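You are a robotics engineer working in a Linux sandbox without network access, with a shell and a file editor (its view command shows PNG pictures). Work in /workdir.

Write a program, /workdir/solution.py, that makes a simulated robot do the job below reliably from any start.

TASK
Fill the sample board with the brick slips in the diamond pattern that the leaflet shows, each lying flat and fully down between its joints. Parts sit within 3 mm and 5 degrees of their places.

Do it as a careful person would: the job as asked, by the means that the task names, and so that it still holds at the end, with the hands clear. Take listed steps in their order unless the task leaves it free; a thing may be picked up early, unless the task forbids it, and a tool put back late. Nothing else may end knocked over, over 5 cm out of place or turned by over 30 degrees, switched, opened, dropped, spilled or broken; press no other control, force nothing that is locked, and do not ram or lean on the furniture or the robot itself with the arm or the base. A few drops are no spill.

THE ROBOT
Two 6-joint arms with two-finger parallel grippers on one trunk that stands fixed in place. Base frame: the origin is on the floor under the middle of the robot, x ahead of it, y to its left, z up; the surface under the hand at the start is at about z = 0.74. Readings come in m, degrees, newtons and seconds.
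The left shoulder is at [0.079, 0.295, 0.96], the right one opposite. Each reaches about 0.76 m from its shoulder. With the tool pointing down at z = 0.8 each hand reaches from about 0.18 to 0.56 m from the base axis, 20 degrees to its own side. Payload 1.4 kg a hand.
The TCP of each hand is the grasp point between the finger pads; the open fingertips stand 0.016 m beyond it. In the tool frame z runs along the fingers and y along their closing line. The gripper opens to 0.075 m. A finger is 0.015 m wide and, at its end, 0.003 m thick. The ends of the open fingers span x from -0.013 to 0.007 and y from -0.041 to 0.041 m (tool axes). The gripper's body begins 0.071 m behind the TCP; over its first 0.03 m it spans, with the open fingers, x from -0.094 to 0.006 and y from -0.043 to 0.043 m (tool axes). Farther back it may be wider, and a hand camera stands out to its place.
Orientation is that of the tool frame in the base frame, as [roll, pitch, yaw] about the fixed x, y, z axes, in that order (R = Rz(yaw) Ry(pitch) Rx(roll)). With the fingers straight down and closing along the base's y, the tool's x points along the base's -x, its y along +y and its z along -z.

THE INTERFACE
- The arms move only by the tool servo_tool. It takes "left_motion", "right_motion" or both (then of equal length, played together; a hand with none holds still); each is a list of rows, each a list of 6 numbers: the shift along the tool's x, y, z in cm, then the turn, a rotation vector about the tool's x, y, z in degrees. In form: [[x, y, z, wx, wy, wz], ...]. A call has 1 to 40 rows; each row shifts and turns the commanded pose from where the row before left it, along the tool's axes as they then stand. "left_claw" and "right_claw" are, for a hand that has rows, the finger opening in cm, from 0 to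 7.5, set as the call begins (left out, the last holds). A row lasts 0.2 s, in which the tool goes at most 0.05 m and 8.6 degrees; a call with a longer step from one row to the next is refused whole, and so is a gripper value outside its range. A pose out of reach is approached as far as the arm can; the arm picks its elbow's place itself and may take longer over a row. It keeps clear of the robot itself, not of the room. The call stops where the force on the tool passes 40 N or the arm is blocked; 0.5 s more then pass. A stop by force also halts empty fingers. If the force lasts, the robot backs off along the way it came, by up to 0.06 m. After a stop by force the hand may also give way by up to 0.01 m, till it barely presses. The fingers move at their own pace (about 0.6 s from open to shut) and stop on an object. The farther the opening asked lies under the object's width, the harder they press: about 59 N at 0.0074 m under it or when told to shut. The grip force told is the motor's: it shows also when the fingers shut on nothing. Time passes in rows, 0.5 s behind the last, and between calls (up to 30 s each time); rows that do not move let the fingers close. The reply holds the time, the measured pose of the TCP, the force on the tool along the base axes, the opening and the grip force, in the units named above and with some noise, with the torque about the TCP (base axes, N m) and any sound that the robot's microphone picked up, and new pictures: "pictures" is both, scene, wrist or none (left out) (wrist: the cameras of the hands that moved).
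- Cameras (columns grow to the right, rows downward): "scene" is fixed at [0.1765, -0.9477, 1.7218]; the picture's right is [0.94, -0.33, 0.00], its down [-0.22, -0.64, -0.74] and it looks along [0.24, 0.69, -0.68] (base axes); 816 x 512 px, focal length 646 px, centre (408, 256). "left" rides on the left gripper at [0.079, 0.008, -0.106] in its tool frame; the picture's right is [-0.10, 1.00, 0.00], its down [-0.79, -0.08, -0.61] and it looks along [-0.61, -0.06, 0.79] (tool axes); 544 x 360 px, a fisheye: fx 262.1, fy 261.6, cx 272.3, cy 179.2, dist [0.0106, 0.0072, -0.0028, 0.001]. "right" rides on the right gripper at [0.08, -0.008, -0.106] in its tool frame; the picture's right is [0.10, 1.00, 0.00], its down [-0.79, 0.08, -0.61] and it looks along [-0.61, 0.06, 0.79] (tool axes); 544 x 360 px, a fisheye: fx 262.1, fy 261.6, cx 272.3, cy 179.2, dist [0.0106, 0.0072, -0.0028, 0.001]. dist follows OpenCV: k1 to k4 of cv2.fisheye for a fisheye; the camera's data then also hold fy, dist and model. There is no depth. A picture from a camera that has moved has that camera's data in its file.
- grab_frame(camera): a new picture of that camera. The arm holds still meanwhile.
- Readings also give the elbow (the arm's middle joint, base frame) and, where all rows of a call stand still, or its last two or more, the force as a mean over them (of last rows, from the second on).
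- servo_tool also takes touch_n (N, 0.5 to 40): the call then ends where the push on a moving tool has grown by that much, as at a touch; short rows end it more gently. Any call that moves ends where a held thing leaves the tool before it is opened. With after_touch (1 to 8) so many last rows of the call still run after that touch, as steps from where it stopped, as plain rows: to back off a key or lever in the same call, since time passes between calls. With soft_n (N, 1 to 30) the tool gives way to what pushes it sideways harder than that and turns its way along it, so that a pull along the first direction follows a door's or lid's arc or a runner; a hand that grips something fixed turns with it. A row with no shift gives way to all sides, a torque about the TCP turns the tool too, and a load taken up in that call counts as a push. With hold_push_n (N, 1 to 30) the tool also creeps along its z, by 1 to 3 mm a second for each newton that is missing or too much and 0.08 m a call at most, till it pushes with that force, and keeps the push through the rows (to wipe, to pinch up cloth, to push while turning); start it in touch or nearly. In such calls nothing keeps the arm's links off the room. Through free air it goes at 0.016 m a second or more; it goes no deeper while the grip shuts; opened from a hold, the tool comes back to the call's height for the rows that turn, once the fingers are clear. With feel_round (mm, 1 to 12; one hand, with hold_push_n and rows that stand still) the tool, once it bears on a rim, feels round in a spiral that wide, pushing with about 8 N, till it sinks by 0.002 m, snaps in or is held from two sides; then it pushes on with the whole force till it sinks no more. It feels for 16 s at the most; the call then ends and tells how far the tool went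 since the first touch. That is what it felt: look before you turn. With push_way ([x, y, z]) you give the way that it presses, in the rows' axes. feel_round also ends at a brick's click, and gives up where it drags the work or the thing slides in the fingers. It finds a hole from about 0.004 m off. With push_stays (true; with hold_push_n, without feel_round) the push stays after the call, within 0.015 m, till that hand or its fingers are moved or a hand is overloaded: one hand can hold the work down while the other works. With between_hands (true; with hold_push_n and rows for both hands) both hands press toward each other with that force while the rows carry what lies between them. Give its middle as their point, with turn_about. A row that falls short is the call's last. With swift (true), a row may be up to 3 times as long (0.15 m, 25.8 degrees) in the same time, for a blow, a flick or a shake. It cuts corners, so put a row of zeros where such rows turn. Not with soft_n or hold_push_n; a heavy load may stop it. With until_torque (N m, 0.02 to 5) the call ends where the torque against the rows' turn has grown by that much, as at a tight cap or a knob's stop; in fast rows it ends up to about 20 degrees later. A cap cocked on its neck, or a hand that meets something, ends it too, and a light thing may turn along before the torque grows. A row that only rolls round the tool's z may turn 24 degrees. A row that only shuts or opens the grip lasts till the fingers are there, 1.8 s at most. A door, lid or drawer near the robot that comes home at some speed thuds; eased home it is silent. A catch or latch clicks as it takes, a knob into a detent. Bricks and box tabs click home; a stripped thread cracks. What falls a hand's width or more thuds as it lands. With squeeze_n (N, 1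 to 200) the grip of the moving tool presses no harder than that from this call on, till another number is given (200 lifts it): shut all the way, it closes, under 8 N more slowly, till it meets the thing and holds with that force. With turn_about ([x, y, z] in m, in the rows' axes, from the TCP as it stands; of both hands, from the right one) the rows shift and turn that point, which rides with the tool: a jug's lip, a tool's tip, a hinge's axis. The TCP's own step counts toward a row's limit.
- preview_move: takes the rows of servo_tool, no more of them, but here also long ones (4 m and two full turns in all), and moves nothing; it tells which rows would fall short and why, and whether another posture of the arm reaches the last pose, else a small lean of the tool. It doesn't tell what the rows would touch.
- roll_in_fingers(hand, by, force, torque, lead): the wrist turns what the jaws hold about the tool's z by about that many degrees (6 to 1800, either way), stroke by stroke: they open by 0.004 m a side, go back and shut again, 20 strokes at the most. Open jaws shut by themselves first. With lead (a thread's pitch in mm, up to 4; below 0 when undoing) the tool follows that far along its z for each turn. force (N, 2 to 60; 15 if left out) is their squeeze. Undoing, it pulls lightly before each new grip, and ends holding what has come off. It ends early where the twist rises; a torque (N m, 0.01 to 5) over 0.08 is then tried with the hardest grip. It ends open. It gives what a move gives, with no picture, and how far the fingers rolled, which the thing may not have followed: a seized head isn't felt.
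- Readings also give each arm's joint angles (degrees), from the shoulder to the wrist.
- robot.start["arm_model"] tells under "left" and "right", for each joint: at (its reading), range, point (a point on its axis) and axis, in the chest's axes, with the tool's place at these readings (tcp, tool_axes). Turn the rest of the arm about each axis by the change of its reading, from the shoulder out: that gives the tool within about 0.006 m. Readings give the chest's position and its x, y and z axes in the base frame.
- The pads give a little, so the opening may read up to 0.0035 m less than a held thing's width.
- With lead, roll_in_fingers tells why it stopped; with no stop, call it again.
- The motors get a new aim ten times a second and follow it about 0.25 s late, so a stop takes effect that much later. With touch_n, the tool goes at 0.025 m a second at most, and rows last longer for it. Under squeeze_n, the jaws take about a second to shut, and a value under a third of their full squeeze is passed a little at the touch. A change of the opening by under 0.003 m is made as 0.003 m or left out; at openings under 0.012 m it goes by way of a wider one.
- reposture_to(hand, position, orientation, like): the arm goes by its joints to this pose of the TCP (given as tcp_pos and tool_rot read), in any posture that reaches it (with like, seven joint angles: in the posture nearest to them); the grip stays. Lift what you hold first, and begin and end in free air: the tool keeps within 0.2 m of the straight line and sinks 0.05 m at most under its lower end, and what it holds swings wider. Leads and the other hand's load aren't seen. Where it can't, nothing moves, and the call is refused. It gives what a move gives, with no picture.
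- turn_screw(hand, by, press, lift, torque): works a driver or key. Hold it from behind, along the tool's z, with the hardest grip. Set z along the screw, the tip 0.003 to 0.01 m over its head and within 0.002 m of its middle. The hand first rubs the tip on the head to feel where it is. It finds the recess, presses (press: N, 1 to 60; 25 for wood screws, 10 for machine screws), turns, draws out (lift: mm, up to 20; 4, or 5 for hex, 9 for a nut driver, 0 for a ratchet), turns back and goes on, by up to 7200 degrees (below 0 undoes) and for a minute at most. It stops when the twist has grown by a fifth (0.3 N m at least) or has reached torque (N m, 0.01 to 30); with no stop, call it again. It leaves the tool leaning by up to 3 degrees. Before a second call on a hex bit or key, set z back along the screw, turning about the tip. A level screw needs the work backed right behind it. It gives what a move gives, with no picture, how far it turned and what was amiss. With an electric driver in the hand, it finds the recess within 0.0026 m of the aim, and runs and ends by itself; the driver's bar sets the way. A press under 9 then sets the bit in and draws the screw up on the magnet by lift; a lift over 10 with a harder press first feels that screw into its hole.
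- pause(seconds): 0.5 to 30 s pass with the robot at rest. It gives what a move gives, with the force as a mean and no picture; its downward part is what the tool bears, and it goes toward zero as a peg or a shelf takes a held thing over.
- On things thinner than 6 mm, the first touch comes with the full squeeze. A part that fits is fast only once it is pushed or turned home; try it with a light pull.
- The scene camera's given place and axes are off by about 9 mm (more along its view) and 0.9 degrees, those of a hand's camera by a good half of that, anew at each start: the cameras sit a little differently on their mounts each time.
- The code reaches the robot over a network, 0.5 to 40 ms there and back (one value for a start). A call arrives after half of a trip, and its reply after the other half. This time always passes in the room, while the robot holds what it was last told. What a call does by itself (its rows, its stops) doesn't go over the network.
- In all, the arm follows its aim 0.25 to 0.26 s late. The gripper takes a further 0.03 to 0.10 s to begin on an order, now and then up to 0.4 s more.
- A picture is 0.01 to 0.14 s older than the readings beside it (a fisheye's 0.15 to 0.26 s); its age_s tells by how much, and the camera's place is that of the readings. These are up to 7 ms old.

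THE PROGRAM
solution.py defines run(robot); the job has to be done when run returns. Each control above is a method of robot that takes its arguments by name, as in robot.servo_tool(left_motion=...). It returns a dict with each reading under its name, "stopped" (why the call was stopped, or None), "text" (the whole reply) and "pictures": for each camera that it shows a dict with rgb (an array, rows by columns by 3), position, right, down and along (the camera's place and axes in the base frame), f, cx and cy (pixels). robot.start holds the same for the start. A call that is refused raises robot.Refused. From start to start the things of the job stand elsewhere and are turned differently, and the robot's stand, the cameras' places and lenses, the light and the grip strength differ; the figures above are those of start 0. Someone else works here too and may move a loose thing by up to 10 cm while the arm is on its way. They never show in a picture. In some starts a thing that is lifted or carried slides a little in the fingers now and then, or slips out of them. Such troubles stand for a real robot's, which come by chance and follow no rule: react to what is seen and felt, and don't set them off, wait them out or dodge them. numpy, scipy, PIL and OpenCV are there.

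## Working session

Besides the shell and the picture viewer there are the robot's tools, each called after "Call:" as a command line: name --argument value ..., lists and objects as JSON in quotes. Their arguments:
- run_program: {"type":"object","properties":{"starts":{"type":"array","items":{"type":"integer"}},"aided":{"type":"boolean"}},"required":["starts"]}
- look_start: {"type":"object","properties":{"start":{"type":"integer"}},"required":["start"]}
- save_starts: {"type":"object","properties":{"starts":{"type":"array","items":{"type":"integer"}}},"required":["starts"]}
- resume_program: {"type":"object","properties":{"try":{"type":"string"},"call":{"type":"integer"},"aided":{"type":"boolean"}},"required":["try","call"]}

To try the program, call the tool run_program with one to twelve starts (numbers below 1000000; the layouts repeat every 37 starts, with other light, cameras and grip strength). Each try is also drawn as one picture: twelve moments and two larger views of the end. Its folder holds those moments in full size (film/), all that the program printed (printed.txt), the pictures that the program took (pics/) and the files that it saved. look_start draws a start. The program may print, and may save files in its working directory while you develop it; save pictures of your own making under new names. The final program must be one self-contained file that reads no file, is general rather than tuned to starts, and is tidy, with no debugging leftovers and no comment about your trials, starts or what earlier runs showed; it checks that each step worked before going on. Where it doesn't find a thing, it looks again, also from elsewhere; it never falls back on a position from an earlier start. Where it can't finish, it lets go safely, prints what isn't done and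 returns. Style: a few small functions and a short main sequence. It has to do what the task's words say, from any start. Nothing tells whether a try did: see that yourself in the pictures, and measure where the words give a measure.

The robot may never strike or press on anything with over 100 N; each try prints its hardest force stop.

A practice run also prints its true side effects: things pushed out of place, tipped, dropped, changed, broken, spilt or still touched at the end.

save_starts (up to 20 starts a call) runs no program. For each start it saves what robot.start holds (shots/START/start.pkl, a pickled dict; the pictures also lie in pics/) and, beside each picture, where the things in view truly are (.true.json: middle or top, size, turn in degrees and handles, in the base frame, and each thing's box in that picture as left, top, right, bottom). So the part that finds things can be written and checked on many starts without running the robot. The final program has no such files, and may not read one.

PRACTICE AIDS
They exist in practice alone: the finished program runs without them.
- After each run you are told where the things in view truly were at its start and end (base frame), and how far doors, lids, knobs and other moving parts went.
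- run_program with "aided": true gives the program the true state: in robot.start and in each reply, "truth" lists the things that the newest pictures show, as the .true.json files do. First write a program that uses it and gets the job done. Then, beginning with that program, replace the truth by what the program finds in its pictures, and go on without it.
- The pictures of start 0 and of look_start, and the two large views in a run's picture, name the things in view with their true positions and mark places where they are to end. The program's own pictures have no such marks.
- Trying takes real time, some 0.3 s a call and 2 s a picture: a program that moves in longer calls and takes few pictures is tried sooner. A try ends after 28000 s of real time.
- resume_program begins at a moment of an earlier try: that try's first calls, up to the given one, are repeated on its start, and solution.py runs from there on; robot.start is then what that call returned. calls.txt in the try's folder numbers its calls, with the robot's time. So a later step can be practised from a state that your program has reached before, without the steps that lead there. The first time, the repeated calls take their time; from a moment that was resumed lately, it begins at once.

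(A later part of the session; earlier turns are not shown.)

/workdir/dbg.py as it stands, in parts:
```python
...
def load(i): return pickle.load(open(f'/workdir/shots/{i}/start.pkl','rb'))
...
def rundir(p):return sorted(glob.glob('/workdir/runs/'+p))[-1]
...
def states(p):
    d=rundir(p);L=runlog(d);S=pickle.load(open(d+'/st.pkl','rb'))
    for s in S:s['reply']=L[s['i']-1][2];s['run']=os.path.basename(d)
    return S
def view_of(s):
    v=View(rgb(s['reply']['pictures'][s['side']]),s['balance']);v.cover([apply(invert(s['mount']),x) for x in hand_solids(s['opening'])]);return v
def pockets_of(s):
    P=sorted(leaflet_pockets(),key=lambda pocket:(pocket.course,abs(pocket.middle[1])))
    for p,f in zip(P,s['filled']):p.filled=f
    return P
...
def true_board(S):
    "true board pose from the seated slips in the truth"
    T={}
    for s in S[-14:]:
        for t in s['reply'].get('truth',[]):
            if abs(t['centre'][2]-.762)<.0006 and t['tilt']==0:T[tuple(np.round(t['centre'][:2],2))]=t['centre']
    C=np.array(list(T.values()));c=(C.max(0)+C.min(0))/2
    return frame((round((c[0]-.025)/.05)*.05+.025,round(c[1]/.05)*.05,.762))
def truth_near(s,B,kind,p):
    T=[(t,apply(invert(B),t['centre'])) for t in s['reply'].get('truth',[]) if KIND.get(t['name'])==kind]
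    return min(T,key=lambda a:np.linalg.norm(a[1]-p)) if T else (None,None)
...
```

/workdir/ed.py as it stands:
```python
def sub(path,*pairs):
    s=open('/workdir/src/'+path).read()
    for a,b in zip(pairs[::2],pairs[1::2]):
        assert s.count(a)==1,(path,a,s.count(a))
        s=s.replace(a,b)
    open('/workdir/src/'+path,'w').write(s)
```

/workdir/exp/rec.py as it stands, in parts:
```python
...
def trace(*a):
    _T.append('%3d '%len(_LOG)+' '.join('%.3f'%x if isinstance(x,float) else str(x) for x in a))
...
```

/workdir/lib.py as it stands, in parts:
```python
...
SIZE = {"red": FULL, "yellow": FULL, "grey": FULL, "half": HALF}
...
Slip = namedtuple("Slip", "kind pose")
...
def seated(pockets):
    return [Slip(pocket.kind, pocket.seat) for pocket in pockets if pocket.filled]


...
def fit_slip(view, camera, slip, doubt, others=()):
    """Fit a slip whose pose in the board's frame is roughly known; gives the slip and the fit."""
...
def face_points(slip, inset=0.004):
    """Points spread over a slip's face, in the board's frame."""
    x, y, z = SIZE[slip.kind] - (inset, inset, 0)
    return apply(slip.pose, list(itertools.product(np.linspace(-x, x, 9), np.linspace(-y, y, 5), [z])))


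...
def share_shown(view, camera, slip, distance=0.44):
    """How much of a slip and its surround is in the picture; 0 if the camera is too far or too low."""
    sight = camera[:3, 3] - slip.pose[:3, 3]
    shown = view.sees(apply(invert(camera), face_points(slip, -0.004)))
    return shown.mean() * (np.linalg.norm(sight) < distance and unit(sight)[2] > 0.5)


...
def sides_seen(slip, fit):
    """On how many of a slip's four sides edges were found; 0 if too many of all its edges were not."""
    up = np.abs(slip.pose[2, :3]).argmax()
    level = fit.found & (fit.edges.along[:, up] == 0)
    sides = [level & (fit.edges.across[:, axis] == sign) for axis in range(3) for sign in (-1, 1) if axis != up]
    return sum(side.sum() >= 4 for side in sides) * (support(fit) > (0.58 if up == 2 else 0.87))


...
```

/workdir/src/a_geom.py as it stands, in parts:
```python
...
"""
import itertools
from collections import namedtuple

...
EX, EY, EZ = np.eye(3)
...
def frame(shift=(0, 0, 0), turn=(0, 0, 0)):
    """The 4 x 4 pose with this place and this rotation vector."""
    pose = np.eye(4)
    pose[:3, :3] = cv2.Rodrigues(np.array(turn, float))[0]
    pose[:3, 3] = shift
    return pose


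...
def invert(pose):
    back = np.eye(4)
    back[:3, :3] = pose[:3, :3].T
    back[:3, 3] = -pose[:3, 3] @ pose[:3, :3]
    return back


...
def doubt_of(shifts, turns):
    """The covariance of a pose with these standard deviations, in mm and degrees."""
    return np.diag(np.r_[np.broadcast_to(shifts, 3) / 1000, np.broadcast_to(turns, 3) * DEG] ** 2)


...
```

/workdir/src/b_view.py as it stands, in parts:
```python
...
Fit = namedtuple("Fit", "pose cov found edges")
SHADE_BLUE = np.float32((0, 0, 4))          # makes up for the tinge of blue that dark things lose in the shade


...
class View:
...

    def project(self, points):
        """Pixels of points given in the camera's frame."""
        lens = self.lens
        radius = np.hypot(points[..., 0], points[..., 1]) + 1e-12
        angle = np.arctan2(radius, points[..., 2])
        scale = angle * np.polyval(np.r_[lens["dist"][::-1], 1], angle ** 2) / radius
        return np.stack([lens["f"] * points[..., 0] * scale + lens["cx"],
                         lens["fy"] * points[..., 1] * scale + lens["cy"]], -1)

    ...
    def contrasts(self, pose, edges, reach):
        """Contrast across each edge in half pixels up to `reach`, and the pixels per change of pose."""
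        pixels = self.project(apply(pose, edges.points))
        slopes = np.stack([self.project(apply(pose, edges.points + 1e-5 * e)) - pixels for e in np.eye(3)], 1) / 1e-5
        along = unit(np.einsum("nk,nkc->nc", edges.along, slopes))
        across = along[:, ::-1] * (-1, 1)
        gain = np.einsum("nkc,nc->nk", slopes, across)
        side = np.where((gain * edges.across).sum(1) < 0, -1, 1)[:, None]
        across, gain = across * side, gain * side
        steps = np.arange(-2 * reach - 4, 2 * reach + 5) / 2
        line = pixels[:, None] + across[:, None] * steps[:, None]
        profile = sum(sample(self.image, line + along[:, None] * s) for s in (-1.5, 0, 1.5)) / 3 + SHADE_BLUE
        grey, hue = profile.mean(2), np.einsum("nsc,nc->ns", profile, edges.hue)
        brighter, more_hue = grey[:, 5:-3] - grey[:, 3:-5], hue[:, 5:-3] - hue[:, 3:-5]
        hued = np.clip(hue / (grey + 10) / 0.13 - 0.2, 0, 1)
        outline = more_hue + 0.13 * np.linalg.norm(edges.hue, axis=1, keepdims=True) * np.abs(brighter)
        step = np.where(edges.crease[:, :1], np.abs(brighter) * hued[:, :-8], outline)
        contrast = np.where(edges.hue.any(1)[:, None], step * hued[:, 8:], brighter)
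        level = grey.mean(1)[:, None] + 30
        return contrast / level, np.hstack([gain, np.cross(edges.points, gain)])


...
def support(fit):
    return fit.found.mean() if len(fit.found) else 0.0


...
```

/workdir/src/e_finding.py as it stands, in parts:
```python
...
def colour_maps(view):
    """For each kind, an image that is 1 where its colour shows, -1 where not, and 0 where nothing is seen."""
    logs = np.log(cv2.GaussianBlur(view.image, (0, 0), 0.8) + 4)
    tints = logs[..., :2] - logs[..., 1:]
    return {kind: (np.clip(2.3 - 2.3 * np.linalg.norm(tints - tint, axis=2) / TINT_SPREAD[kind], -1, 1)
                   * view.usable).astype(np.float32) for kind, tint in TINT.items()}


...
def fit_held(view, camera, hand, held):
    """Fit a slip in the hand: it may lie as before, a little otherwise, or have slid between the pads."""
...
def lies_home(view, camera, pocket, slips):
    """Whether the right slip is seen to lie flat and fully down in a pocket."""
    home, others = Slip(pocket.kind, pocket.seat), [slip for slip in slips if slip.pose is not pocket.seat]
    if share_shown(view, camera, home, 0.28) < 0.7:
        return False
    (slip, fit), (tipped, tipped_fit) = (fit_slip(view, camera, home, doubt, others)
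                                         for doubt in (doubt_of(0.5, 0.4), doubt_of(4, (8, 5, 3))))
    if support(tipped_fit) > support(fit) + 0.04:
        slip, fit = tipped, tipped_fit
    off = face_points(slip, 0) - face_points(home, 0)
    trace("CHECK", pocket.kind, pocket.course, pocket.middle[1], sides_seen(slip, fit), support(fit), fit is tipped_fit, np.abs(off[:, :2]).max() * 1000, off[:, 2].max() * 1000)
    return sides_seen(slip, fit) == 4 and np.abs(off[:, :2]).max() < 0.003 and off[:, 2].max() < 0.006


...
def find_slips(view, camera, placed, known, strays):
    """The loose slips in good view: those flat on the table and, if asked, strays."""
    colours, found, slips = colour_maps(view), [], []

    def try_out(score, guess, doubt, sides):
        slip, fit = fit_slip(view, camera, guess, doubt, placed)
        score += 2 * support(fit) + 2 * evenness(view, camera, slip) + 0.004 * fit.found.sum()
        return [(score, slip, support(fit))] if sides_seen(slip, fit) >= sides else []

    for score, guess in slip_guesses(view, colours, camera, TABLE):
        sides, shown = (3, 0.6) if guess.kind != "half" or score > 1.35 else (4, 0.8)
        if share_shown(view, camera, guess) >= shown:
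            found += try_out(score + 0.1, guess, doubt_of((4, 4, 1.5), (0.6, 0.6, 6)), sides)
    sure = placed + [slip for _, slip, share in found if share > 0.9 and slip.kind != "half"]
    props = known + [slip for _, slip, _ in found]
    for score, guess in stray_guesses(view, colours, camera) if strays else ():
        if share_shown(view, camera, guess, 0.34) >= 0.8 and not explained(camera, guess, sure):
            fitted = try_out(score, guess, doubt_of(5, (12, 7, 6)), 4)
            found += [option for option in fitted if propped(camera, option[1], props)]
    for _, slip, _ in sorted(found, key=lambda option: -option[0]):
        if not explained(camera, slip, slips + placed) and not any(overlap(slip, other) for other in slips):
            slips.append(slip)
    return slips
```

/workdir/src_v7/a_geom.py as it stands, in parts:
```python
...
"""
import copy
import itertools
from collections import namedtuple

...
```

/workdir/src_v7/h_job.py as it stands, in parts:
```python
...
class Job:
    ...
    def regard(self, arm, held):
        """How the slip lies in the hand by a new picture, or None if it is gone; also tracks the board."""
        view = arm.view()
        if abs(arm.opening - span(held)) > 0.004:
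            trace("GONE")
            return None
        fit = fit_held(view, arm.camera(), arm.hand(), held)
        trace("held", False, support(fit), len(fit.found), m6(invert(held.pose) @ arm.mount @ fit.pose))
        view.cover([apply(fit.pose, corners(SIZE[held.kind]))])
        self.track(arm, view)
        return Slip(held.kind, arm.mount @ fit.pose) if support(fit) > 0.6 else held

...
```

View /workdir/v/a.png

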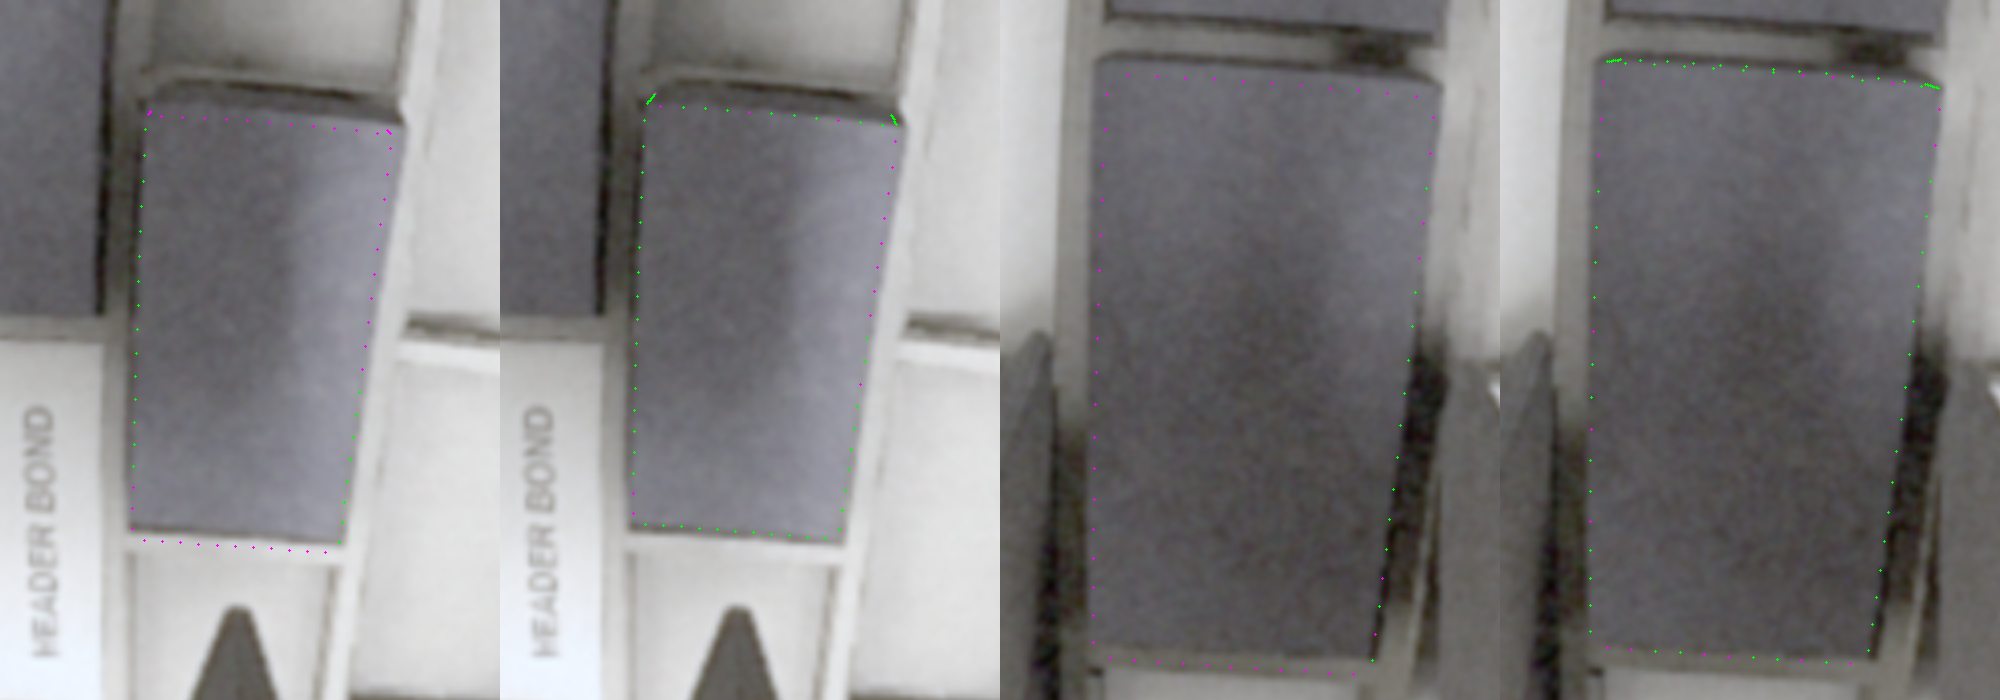

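```bash
cd /workdir && cat > t12.py <<'E'
from dbg import *
import sys,lib
def measure(v,cam,kind,seat,others):
    home=Slip(kind,seat);o=[]
    for d in (doubt_of(.5,.4),doubt_of(4,(8,5,3))):
        sl,f=fit_slip(v,cam,home,d,others);off=face_points(sl,0)-face_points(home,0)
        o.append((support(f),sides_seen(sl,f),np.abs(off[:,:2]).max()*1e3,off[:,2].max()*1e3))
    return o
def one(run):
    S=states(run);out=[];rng=np.random.default_rng(0)
    if not any('truth' in s['reply'] for s in S):return out
    B=true_board(S);T=open(rundir(run)+'/trace.txt').read().split('\n');ins=min(int(l.split()[0]) for l in T if 'INSPECT' in l)
    for s in S:
        if s['who'] not in('confirm','scan'):continue
        P=pockets_of(s);v=None;cam=s['cam']
        for p in P:
            t,c=truth_near(s,B,p.kind,p.seat[:3,3])
            if t is None:continue
            d=np.linalg.norm((c-p.seat[:3,3])*(1,1,2));state='home' if d<.0022 else 'near' if d<.03 else 'empty'
            if state=='empty' or state=='home' and s['who']=='scan' and p.filled:continue
            v=v or view_of(s)
            if share_shown(v,cam,Slip(p.kind,p.seat),.28)<.7:continue
            if state=='home' and s['i']<ins and p.filled and np.linalg.norm((cam@invert(s['mount']))[:2,3]-p.middle[:2])>.045:continue
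            others=[x for x in seated(P) if x.pose is not p.seat]
            ax=rng.integers(2);sg=rng.choice([-1,1]);h=SIZE[p.kind];e=np.eye(3)[ax]*sg
            low=-h*(e+EZ);up=frame(low+e*rng.uniform(.0025,.004),np.cross(e,EZ)*np.arcsin(.01/2/h[ax]))@frame(-low)
            for b in (0,2) if p.kind=='grey' else (0,):
                lib.SHADE_BLUE=np.float32((0,0,b));info=(run,s['i'],s['i']>ins,p.kind,(p.course,round(p.middle[1],3)),b)
                out.append((state,info,measure(v,cam,p.kind,p.seat,others)))
                if state=='home':
                    old=lib.BOARD_BOX;lib.BOARD_BOX=(old[0],old[1]*(1,1,.8))
                    out.append(('fake',info,measure(v,cam,p.kind,p.seat@invert(up),others)));lib.BOARD_BOX=old
    return out
if __name__=='__main__':
    from multiprocessing import Pool
    R=[os.path.basename(d) for d in sorted(glob.glob('runs/03[3489]_*')+glob.glob('runs/04[37]_*')) if os.path.exists(d+'/st.pkl')][::-1]
    with Pool(2) as P:O=sum(P.map(one,R,1),[])
    pickle.dump(O,open('t12.pkl','wb'))
E
cat > t13.py <<'E'
import pickle,numpy as np,collections as C
O=pickle.load(open('t12.pkl','rb'))
def rule(m,gap=9,z=6,least=0):
    a,b=m;f=b if b[0]>a[0]+.04 else a
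    return f[1]==4 and f[2]<3 and f[3]<z and b[0]-a[0]<gap and a[0]>least
for b in(0,2):
  for kw in({},dict(gap=.3),dict(gap=.2),dict(gap=.15),dict(gap=.1),dict(least=.5),dict(least=.58),dict(z=5),dict(z=4),dict(z=5,gap=.2)):
    R=[o for o in O if o[1][5]==(b if o[1][3]=='grey' else 0)]
    c=lambda st,ins=None:'%d/%d'%(sum(rule(o[2],**kw) for o in R if o[0]==st and ins in(None,o[1][2])),sum(1 for o in R if o[0]==st and ins in(None,o[1][2])))
    G=C.defaultdict(bool)
    for o in R:
        if o[0]=='home' and o[1][2]:G[o[1][0],o[1][4]]|=rule(o[2],**kw)
    print(b,kw,'home confirm',c('home',False),'inspect',c('home',True),'never',sum(not g for g in G.values()),'near',c('near'),'fake',c('fake'))
for o in O:
    if o[0]!='home' and rule(o[2]):print(o[0],o[1],np.round(o[2],2).tolist())
E
export OMP_NUM_THREADS=1 OPENBLAS_NUM_THREADS=1; time python t12.py && python t13.py
```

```text
0 {} home confirm 321/331 inspect 504/536 never 0 near 0/63 fake 30/867
0 {'gap': 0.3} home confirm 321/331 inspect 495/536 never 1 near 0/63 fake 19/867
0 {'gap': 0.2} home confirm 317/331 inspect 465/536 never 6 near 0/63 fake 13/867
0 {'gap': 0.15} home confirm 312/331 inspect 446/536 never 10 near 0/63 fake 10/867
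0 {'gap': 0.1} home confirm 306/331 inspect 416/536 never 17 near 0/63 fake 9/867
0 {'least': 0.5} home confirm 320/331 inspect 503/536 never 0 near 0/63 fake 24/867
0 {'least': 0.58} home confirm 318/331 inspect 501/536 never 1 near 0/63 fake 19/867
0 {'z': 5} home confirm 317/331 inspect 502/536 never 0 near 0/63 fake 17/867
0 {'z': 4} home confirm 315/331 inspect 495/536 never 2 near 0/63 fake 10/867
0 {'z': 5, 'gap': 0.2} home confirm 314/331 inspect 464/536 never 6 near 0/63 fake 9/867
2 {} home confirm 320/331 inspect 502/536 never 0 near 1/63 fake 26/867
2 {'gap': 0.3} home confirm 320/331 inspect 495/536 never 3 near 0/63 fake 22/867
2 {'gap': 0.2} home confirm 316/331 inspect 474/536 never 3 near 0/63 fake 15/867
2 {'gap': 0.15} home confirm 309/331 inspect 453/536 never 7 near 0/63 fake 11/867
2 {'gap': 0.1} home confirm 303/331 inspect 430/536 never 14 near 0/63 fake 10/867
2 {'least': 0.5} home confirm 320/331 inspect 501/536 never 0 near 0/63 fake 23/867
2 {'least': 0.58} home confirm 320/331 inspect 499/536 never 1 near 0/63 fake 20/867
2 {'z': 5} home confirm 315/331 inspect 492/536 never 0 near 0/63 fake 14/867
2 {'z': 4} home confirm 310/331 inspect 478/536 never 3 near 0/63 fake 10/867
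2 {'z': 5, 'gap': 0.2} home confirm 312/331 inspect 468/536 never 3 near 0/63 fake 10/867
near ('047_start35', 340, False, 'grey', (3, np.float64(-0.055)), 2) [[0.35, 0.0, 0.45, 0.15], [0.79, 4.0, 2.94, 5.65]]
fake ('047_start35', 569, True, 'grey', (3, np.float64(-0.055)), 0) [[0.83, 4.0, 1.52, 0.22], [0.96, 4.0, 1.7, 5.12]]
fake ('047_start35', 569, True, 'grey', (3, np.float64(-0.055)), 2) [[0.85, 4.0, 1.3, 0.16], [0.96, 4.0, 1.32, 5.66]]
fake ('047_start35', 571, True, 'grey', (3, np.float64(0.055)), 2) [[0.32, 0.0, 1.23, 0.47], [0.86, 4.0, 2.19, 4.31]]
fake ('047_start35', 571, True, 'half', (3, np.float64(0.138)), 0) [[0.81, 3.0, 1.16, 0.39], [0.87, 4.0, 1.78, 2.42]]
fake ('047_start35', 574, True, 'half', (3, np.float64(-0.137)), 0) [[0.79, 3.0, 0.89, 0.3], [0.89, 4.0, 1.83, 5.22]]
fake ('043_start58', 495, True, 'grey', (3, np.float64(0.055)), 0) [[0.46, 0.0, 1.13, 0.13], [0.84, 4.0, 1.39, 5.74]]
fake ('043_start51', 495, True, 'grey', (2, np.float64(-0.11)), 0) [[0.58, 0.0, 0.95, 0.12], [0.87, 4.0, 1.38, 4.53]]
fake ('043_start134', 556, True, 'yellow', (0, np.float64(0.0)), 0) [[0.62, 3.0, 0.6, 0.19], [0.84, 4.0, 2.94, 5.94]]
fake ('043_start134', 560, True, 'grey', (2, np.float64(-0.11)), 2) [[0.85, 4.0, 0.48, 0.17], [0.92, 4.0, 1.26, 5.96]]
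fake ('039_start97', 601, False, 'grey', (2, np.float64(0.11)), 0) [[0.43, 0.0, 0.87, 0.64], [0.81, 4.0, 2.11, 5.72]]
fake ('039_start97', 609, True, 'grey', (2, np.float64(-0.11)), 0) [[0.67, 2.0, 0.61, 0.03], [0.9, 4.0, 2.49, 5.67]]
fake ('039_start97', 612, True, 'red', (4, np.float64(0.11)), 0) [[0.88, 4.0, 0.24, -0.06], [0.95, 4.0, 0.57, 4.78]]
fake ('039_start93', 474, True, 'half', (1, np.float64(-0.137)), 0) [[0.68, 4.0, 0.46, 0.19], [0.95, 4.0, 0.98, 5.7]]
fake ('039_start93', 474, True, 'grey', (2, np.float64(-0.11)), 0) [[0.52, 0.0, 1.12, 0.1], [0.92, 4.0, 2.33, 4.16]]
fake ('039_start81', 459, True, 'grey', (1, np.float64(-0.055)), 2) [[0.17, 0.0, 0.62, 0.46], [0.76, 4.0, 2.65, 3.85]]
fake ('039_start60', 522, True, 'grey', (2, np.float64(-0.11)), 0) [[0.6, 4.0, 1.2, 0.35], [0.94, 4.0, 2.11, 3.19]]
fake ('039_start60', 522, True, 'grey', (2, np.float64(-0.11)), 2) [[0.72, 4.0, 0.9, 0.25], [0.9, 4.0, 1.06, 5.56]]
fake ('039_start58', 524, True, 'grey', (3, np.float64(0.055)), 0) [[0.32, 0.0, 1.11, 0.13], [0.88, 4.0, 2.15, 4.52]]
fake ('039_start58', 524, True, 'grey', (3, np.float64(0.055)), 2) [[0.56, 0.0, 1.57, 0.28], [0.79, 4.0, 1.89, 5.07]]
fake ('039_start58', 533, True, 'grey', (3, np.float64(-0.055)), 0) [[0.66, 3.0, 1.33, 0.46], [0.83, 4.0, 1.39, 3.14]]
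fake ('039_start58', 533, True, 'grey', (3, np.float64(-0.055)), 2) [[0.66, 3.0, 0.87, 0.27], [0.86, 4.0, 0.69, 4.92]]
fake ('039_start58', 533, True, 'half', (3, np.float64(-0.137)), 0) [[0.85, 3.0, 0.3, 0.05], [0.9, 4.0, 0.69, 3.4]]
fake ('039_start134', 694, True, 'grey', (2, np.float64(0.11)), 2) [[0.57, 0.0, 0.98, 0.62], [0.82, 4.0, 2.45, 3.14]]
fake ('039_start134', 696, True, 'grey', (1, np.float64(-0.055)), 0) [[0.48, 0.0, 0.77, 0.57], [0.83, 4.0, 1.76, 5.97]]
fake ('039_start134', 698, True, 'grey', (2, np.float64(0.11)), 2) [[0.76, 4.0, 0.84, 0.29], [0.85, 4.0, 2.13, 3.59]]
fake ('039_start134', 703, True, 'grey', (2, np.float64(-0.11)), 0) [[0.76, 4.0, 0.91, 0.05], [0.94, 4.0, 1.29, 4.64]]
fake ('039_start134', 703, True, 'grey', (2, np.float64(-0.11)), 2) [[0.74, 4.0, 0.66, -0.01], [0.96, 4.0, 0.91, 5.42]]
fake ('039_start134', 857, True, 'half', (1, np.float64(0.138)), 0) [[0.79, 4.0, 0.7, 0.2], [0.76, 3.0, 2.15, 0.71]]
fake ('039_start134', 1025, True, 'half', (1, np.float64(0.138)), 0) [[0.83, 4.0, 0.35, 0.05], [0.85, 4.0, 1.42, 5.53]]
fake ('039_start134', 1029, True, 'grey', (2, np.float64(0.11)), 0) [[0.59, 3.0, 1.37, 0.43], [0.9, 4.0, 1.82, 5.19]]
fake ('039_start134', 1031, True, 'grey', (1, np.float64(-0.055)), 0) [[0.45, 0.0, 0.39, 0.13], [0.72, 4.0, 2.76, 5.57]]
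fake ('039_start134', 1031, True, 'grey', (1, np.float64(-0.055)), 2) [[0.42, 0.0, 0.78, -0.06], [0.75, 4.0, 2.54, 5.71]]
fake ('038_start61', 524, True, 'half', (3, np.float64(-0.137)), 0) [[0.53, 0.0, 1.22, 0.36], [0.87, 4.0, 2.2, 5.31]]
fake ('038_start60', 554, True, 'grey', (2, np.float64(-0.11)), 0) [[0.73, 3.0, 0.95, 0.12], [0.9, 4.0, 1.82, 5.6]]
fake ('038_start60', 554, True, 'half', (3, np.float64(-0.137)), 0) [[0.75, 3.0, 0.6, 0.13], [0.98, 4.0, 1.16, 3.99]]
fake ('038_start60', 605, True, 'grey', (3, np.float64(0.055)), 0) [[0.44, 0.0, 1.21, 0.44], [0.85, 4.0, 2.21, 4.16]]
fake ('038_start60', 651, True, 'grey', (1, np.float64(0.055)), 0) [[0.54, 0.0, 1.01, 0.53], [0.93, 4.0, 2.46, 2.75]]
fake ('038_start60', 651, True, 'grey', (1, np.float64(0.055)), 2) [[0.72, 4.0, 1.04, 0.59], [0.91, 4.0, 1.77, 3.77]]
fake ('038_start60', 655, True, 'half', (3, np.float64(0.138)), 0) [[0.83, 3.0, 0.7, 0.16], [0.9, 4.0, 0.79, 4.24]]
fake ('038_start23', 570, True, 'grey', (2, np.float64(-0.11)), 0) [[0.78, 4.0, 0.78, 0.2], [0.86, 4.0, 2.36, 5.74]]
fake ('038_start23', 573, True, 'grey', (2, np.float64(0.11)), 2) [[0.67, 3.0, 0.82, -0.03], [0.89, 4.0, 1.72, 5.28]]
fake ('038_start21', 535, True, 'grey', (3, np.float64(-0.055)), 0) [[0.54, 0.0, 0.95, 0.14], [0.87, 4.0, 2.0, 3.05]]
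fake ('038_start21', 535, True, 'grey', (3, np.float64(-0.055)), 2) [[0.65, 3.0, 0.91, 0.13], [0.81, 4.0, 0.69, 5.56]]
fake ('038_start21', 535, True, 'half', (3, np.float64(-0.137)), 0) [[0.77, 3.0, 0.5, -0.04], [0.86, 4.0, 0.71, 3.31]]
real	0m30.832s
user	0m57.293s
sys	0m1.120s
```

```bash
cd /workdir && python - <<'E'
from ed import sub
sub('b_view.py',''' / 3 + SHADE_BLUE
''',''' / 3
''','''SHADE_BLUE = np.float32((0, 0, 4))          # makes up for the tinge of blue that dark things lose in the shade
''','','''    def project(self, points):''','''    def blued(self):
        """A copy with a little more blue, since a grey slip loses its tinge of blue in the shade."""
        view = copy.copy(self)
        view.image = self.image + np.float32((0, 0, 4))
        return view

    def project(self, points):''')
sub('a_geom.py','import itertools\n','import copy\nimport itertools\n')
sub('h_job.py','fit_held(view, arm','fit_held(view.blued(), arm')
sub('e_finding.py','colours, found, slips = colour_maps(view), [], []','colours, view, found, slips = colour_maps(view), view.blued(), [], []',
'''    if support(tipped_fit) > support(fit) + 0.04:
''','''    if support(fit) < 0.5:
        return False
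    if support(tipped_fit) > support(fit) + 0.04:
''','off[:, 2].max() < 0.006','off[:, 2].max() < 0.005')
E
./mk.sh; diff -r src_v7 src
```

```text
diff -r src_v7/b_view.py src/b_view.py
41a42,47
>     def blued(self):
>         """A copy with a little more blue, since a grey slip loses its tinge of blue in the shade."""
>         view = copy.copy(self)
>         view.image = self.image + np.float32((0, 0, 4))
>         return view
> 
diff -r src_v7/e_finding.py src/e_finding.py
95,97d94
<     if held.kind == "grey":                 # in the hand's shadow it is too dark to show its tinge of blue
<         view = copy.copy(view)
<         view.image = view.image + np.float32((0, 0, 2))
203a201,202
>     if support(fit) < 0.5:
>         return False
208c207
<     return sides_seen(slip, fit) == 4 and np.abs(off[:, :2]).max() < 0.003 and off[:, 2].max() < 0.006
---
>     return sides_seen(slip, fit) == 4 and np.abs(off[:, :2]).max() < 0.003 and off[:, 2].max() < 0.005
226c225
<     colours, found, slips = colour_maps(view), [], []
---
>     colours, view, found, slips = colour_maps(view), view.blued(), [], []
diff -r src_v7/h_job.py src/h_job.py
161c161
<         fit = fit_held(view, arm.camera(), arm.hand(), held)
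---
>         fit = fit_held(view.blued(), arm.camera(), arm.hand(), held)
```

Call:
run_program --starts '[35,72,109,146]' --aided true

```text
start 35: the program ran to its end; ended at 2068 s after 766 calls; force stops 0; side effects: none; picture: runs/048_start35/film.png
truly, at the start (base frame, m): red brick slip middle [0.505, -0.322, 0.75], turned -84.0 degrees; yellow brick slip middle [0.345, 0.377, 0.75], turned -100.0 degrees; red brick slip middle [0.238, -0.471, 0.75], turned -92.0 degrees; red half slip middle [0.506, -0.465, 0.75], turned -89.0 degrees; grey brick slip middle [0.333, 0.239, 0.75], turned -97.0 degrees; grey brick slip middle [0.331, -0.308, 0.75], turned -84.0 degrees; red half slip middle [0.519, 0.342, 0.75], turned -87.0 degrees; grey brick slip middle [0.335, -0.439, 0.75], turned -81.0 degrees; grey brick slip middle [0.416, -0.312, 0.75], turned -85.0 degrees; red half slip middle [0.428, -0.424, 0.75], turned -54.0 degrees; grey brick slip middle [0.565, 0.217, 0.75], turned -106.0 degrees; grey brick slip middle [0.257, -0.321, 0.75], turned -93.0 degrees; red half slip middle [0.43, 0.321, 0.75], turned -112.0 degrees; red brick slip middle [0.444, 0.211, 0.75], turned -106.0 degrees; yellow brick slip middle [0.249, 0.223, 0.75], turned -77.0 degrees; red brick slip middle [0.262, 0.389, 0.75], turned -85.0 degrees
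truly, at the end (base frame, m): red brick slip middle [0.496, -0.16, 0.762], turned -90.0 degrees; yellow brick slip middle [0.495, -0.051, 0.762], turned 90.0 degrees; red brick slip middle [0.256, -0.159, 0.762], turned 90.0 degrees; red half slip middle [0.435, -0.187, 0.762], turned -90.0 degrees; grey brick slip middle [0.434, 0.004, 0.762], turned -90.0 degrees; grey brick slip middle [0.375, 0.061, 0.762], turned 90.0 degrees; red half slip middle [0.435, 0.087, 0.762], turned -90.0 degrees; grey brick slip middle [0.376, -0.159, 0.762], turned -90.0 degrees; grey brick slip middle [0.434, -0.105, 0.762], turned 90.0 degrees; red half slip middle [0.315, -0.188, 0.762], turned -90.0 degrees; grey brick slip middle [0.318, -0.106, 0.782], turned -91.0 degrees; grey brick slip middle [0.316, -0.105, 0.762], turned 90.0 degrees; red half slip middle [0.315, 0.087, 0.762], turned 91.0 degrees; red brick slip middle [0.496, 0.059, 0.762], turned -90.0 degrees; yellow brick slip middle [0.256, -0.05, 0.762], turned -90.0 degrees; red brick slip middle [0.255, 0.059, 0.762], turned -90.0 degrees
Not done: no grey slip lies at y = -0.055 m in course 4.
Not done: no grey slip lies at y = 0.055 m in course 4.

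start 72: the program ran to its end; ended at 825 s after 418 calls; force stops 0; side effects: none; picture: runs/048_start72/film.png
truly, at the start (base frame, m): red brick slip middle [0.505, -0.322, 0.75], turned -84.0 degrees; yellow brick slip middle [0.345, 0.378, 0.75], turned -100.0 degrees; red brick slip middle [0.238, -0.471, 0.75], turned -92.0 degrees; red half slip middle [0.506, -0.464, 0.75], turned -89.0 degrees; grey brick slip middle [0.333, 0.24, 0.75], turned -97.0 degrees; grey brick slip middle [0.331, -0.308, 0.75], turned -84.0 degrees; red half slip middle [0.519, 0.342, 0.75], turned -87.0 degrees; grey brick slip middle [0.335, -0.439, 0.75], turned -81.0 degrees; grey brick slip middle [0.416, -0.312, 0.75], turned -85.0 degrees; red half slip middle [0.429, -0.424, 0.75], turned -54.0 degrees; grey brick slip middle [0.565, 0.217, 0.75], turned -106.0 degrees; grey brick slip middle [0.257, -0.321, 0.75], turned -93.0 degrees; red half slip middle [0.429, 0.321, 0.75], turned -112.0 degrees; red brick slip middle [0.444, 0.211, 0.75], turned -106.0 degrees; yellow brick slip middle [0.249, 0.223, 0.75], turned -77.0 degrees; red brick slip middle [0.262, 0.389, 0.75], turned -85.0 degrees
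truly, at the end (base frame, m): red brick slip middle [0.495, -0.16, 0.762], turned -90.0 degrees; yellow brick slip middle [0.496, -0.05, 0.762], turned 90.0 degrees; red brick slip middle [0.255, -0.159, 0.762], turned 90.0 degrees; red half slip middle [0.436, -0.187, 0.762], turned -90.0 degrees; grey brick slip middle [0.435, 0.005, 0.762], turned -90.0 degrees; grey brick slip middle [0.376, 0.06, 0.762], turned 90.0 degrees; red half slip middle [0.435, 0.088, 0.762], turned -90.0 degrees; grey brick slip middle [0.375, -0.16, 0.762], turned -90.0 degrees; grey brick slip middle [0.435, -0.104, 0.762], turned 90.0 degrees; red half slip middle [0.316, -0.187, 0.762], turned -90.0 degrees; grey brick slip middle [0.314, 0.005, 0.762], turned -90.0 degrees; grey brick slip middle [0.315, -0.105, 0.762], turned 91.0 degrees; red half slip middle [0.315, 0.087, 0.762], turned 91.0 degrees; red brick slip middle [0.496, 0.06, 0.762], turned -90.0 degrees; yellow brick slip middle [0.254, -0.051, 0.762], turned -90.0 degrees; red brick slip middle [0.254, 0.06, 0.762], turned -90.0 degrees

start 109: the program ran to its end; ended at 852 s after 441 calls; force stops 0; side effects: none; picture: runs/048_start109/film.png
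truly, at the start (base frame, m): red brick slip middle [0.505, -0.322, 0.75], turned -84.0 degrees; yellow brick slip middle [0.345, 0.377, 0.75], turned -100.0 degrees; red brick slip middle [0.238, -0.471, 0.75], turned -92.0 degrees; red half slip middle [0.506, -0.465, 0.75], turned -89.0 degrees; grey brick slip middle [0.333, 0.239, 0.75], turned -97.0 degrees; grey brick slip middle [0.331, -0.308, 0.75], turned -84.0 degrees; red half slip middle [0.519, 0.342, 0.75], turned -87.0 degrees; grey brick slip middle [0.335, -0.439, 0.75], turned -81.0 degrees; grey brick slip middle [0.416, -0.312, 0.75], turned -85.0 degrees; red half slip middle [0.428, -0.424, 0.75], turned -54.0 degrees; grey brick slip middle [0.565, 0.217, 0.75], turned -106.0 degrees; grey brick slip middle [0.257, -0.321, 0.75], turned -93.0 degrees; red half slip middle [0.43, 0.321, 0.75], turned -112.0 degrees; red brick slip middle [0.444, 0.211, 0.75], turned -106.0 degrees; yellow brick slip middle [0.249, 0.223, 0.75], turned -77.0 degrees; red brick slip middle [0.262, 0.389, 0.75], turned -85.0 degrees
truly, at the end (base frame, m): red brick slip middle [0.496, -0.16, 0.762], turned -90.0 degrees; yellow brick slip middle [0.495, -0.051, 0.762], turned 90.0 degrees; red brick slip middle [0.256, -0.16, 0.762], turned 90.0 degrees; red half slip middle [0.435, -0.187, 0.762], turned -91.0 degrees; grey brick slip middle [0.434, 0.004, 0.762], turned -90.0 degrees; grey brick slip middle [0.375, 0.061, 0.762], turned 90.0 degrees; red half slip middle [0.434, 0.087, 0.762], turned -90.0 degrees; grey brick slip middle [0.376, -0.159, 0.762], turned -90.0 degrees; grey brick slip middle [0.436, -0.104, 0.762], turned 90.0 degrees; red half slip middle [0.316, -0.188, 0.762], turned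 -90.0 degrees; grey brick slip middle [0.315, 0.004, 0.762], turned -90.0 degrees; grey brick slip middle [0.314, -0.105, 0.762], turned 90.0 degrees; red half slip middle [0.315, 0.087, 0.762], turned 90.0 degrees; red brick slip middle [0.495, 0.06, 0.762], turned -90.0 degrees; yellow brick slip middle [0.255, -0.051, 0.762], turned -90.0 degrees; red brick slip middle [0.255, 0.059, 0.762], turned -90.0 degrees

start 146: the program ran to its end; ended at 877 s after 445 calls; force stops 0; side effects: none; picture: runs/048_start146/film.png
truly, at the start (base frame, m): red brick slip middle [0.505, -0.322, 0.75], turned -84.0 degrees; yellow brick slip middle [0.345, 0.377, 0.75], turned -100.0 degrees; red brick slip middle [0.238, -0.471, 0.75], turned -92.0 degrees; red half slip middle [0.506, -0.465, 0.75], turned -89.0 degrees; grey brick slip middle [0.333, 0.239, 0.75], turned -97.0 degrees; grey brick slip middle [0.331, -0.308, 0.75], turned -84.0 degrees; red half slip middle [0.519, 0.342, 0.75], turned -87.0 degrees; grey brick slip middle [0.335, -0.439, 0.75], turned -81.0 degrees; grey brick slip middle [0.416, -0.312, 0.75], turned -85.0 degrees; red half slip middle [0.428, -0.424, 0.75], turned -54.0 degrees; grey brick slip middle [0.565, 0.217, 0.75], turned -106.0 degrees; grey brick slip middle [0.257, -0.321, 0.75], turned -93.0 degrees; red half slip middle [0.43, 0.321, 0.75], turned -112.0 degrees; red brick slip middle [0.444, 0.211, 0.75], turned -106.0 degrees; yellow brick slip middle [0.249, 0.223, 0.75], turned -77.0 degrees; red brick slip middle [0.262, 0.389, 0.75], turned -85.0 degrees
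truly, at the end (base frame, m): red brick slip middle [0.494, -0.161, 0.762], turned -90.0 degrees; yellow brick slip middle [0.495, -0.05, 0.762], turned 90.0 degrees; red brick slip middle [0.254, -0.16, 0.762], turned 90.0 degrees; red half slip middle [0.435, -0.188, 0.762], turned -90.0 degrees; grey brick slip middle [0.435, 0.005, 0.762], turned -90.0 degrees; grey brick slip middle [0.375, 0.059, 0.762], turned 90.0 degrees; red half slip middle [0.436, 0.087, 0.762], turned -90.0 degrees; grey brick slip middle [0.376, -0.16, 0.762], turned -90.0 degrees; grey brick slip middle [0.435, -0.105, 0.762], turned 90.0 degrees; red half slip middle [0.315, -0.187, 0.762], turned -90.0 degrees; grey brick slip middle [0.315, 0.004, 0.762], turned -90.0 degrees; grey brick slip middle [0.316, -0.104, 0.762], turned 90.0 degrees; red half slip middle [0.315, 0.088, 0.762], turned 91.0 degrees; red brick slip middle [0.496, 0.059, 0.762], turned -90.0 degrees; yellow brick slip middle [0.254, -0.05, 0.762], turned -90.0 degrees; red brick slip middle [0.255, 0.06, 0.762], turned -90.0 degrees
```

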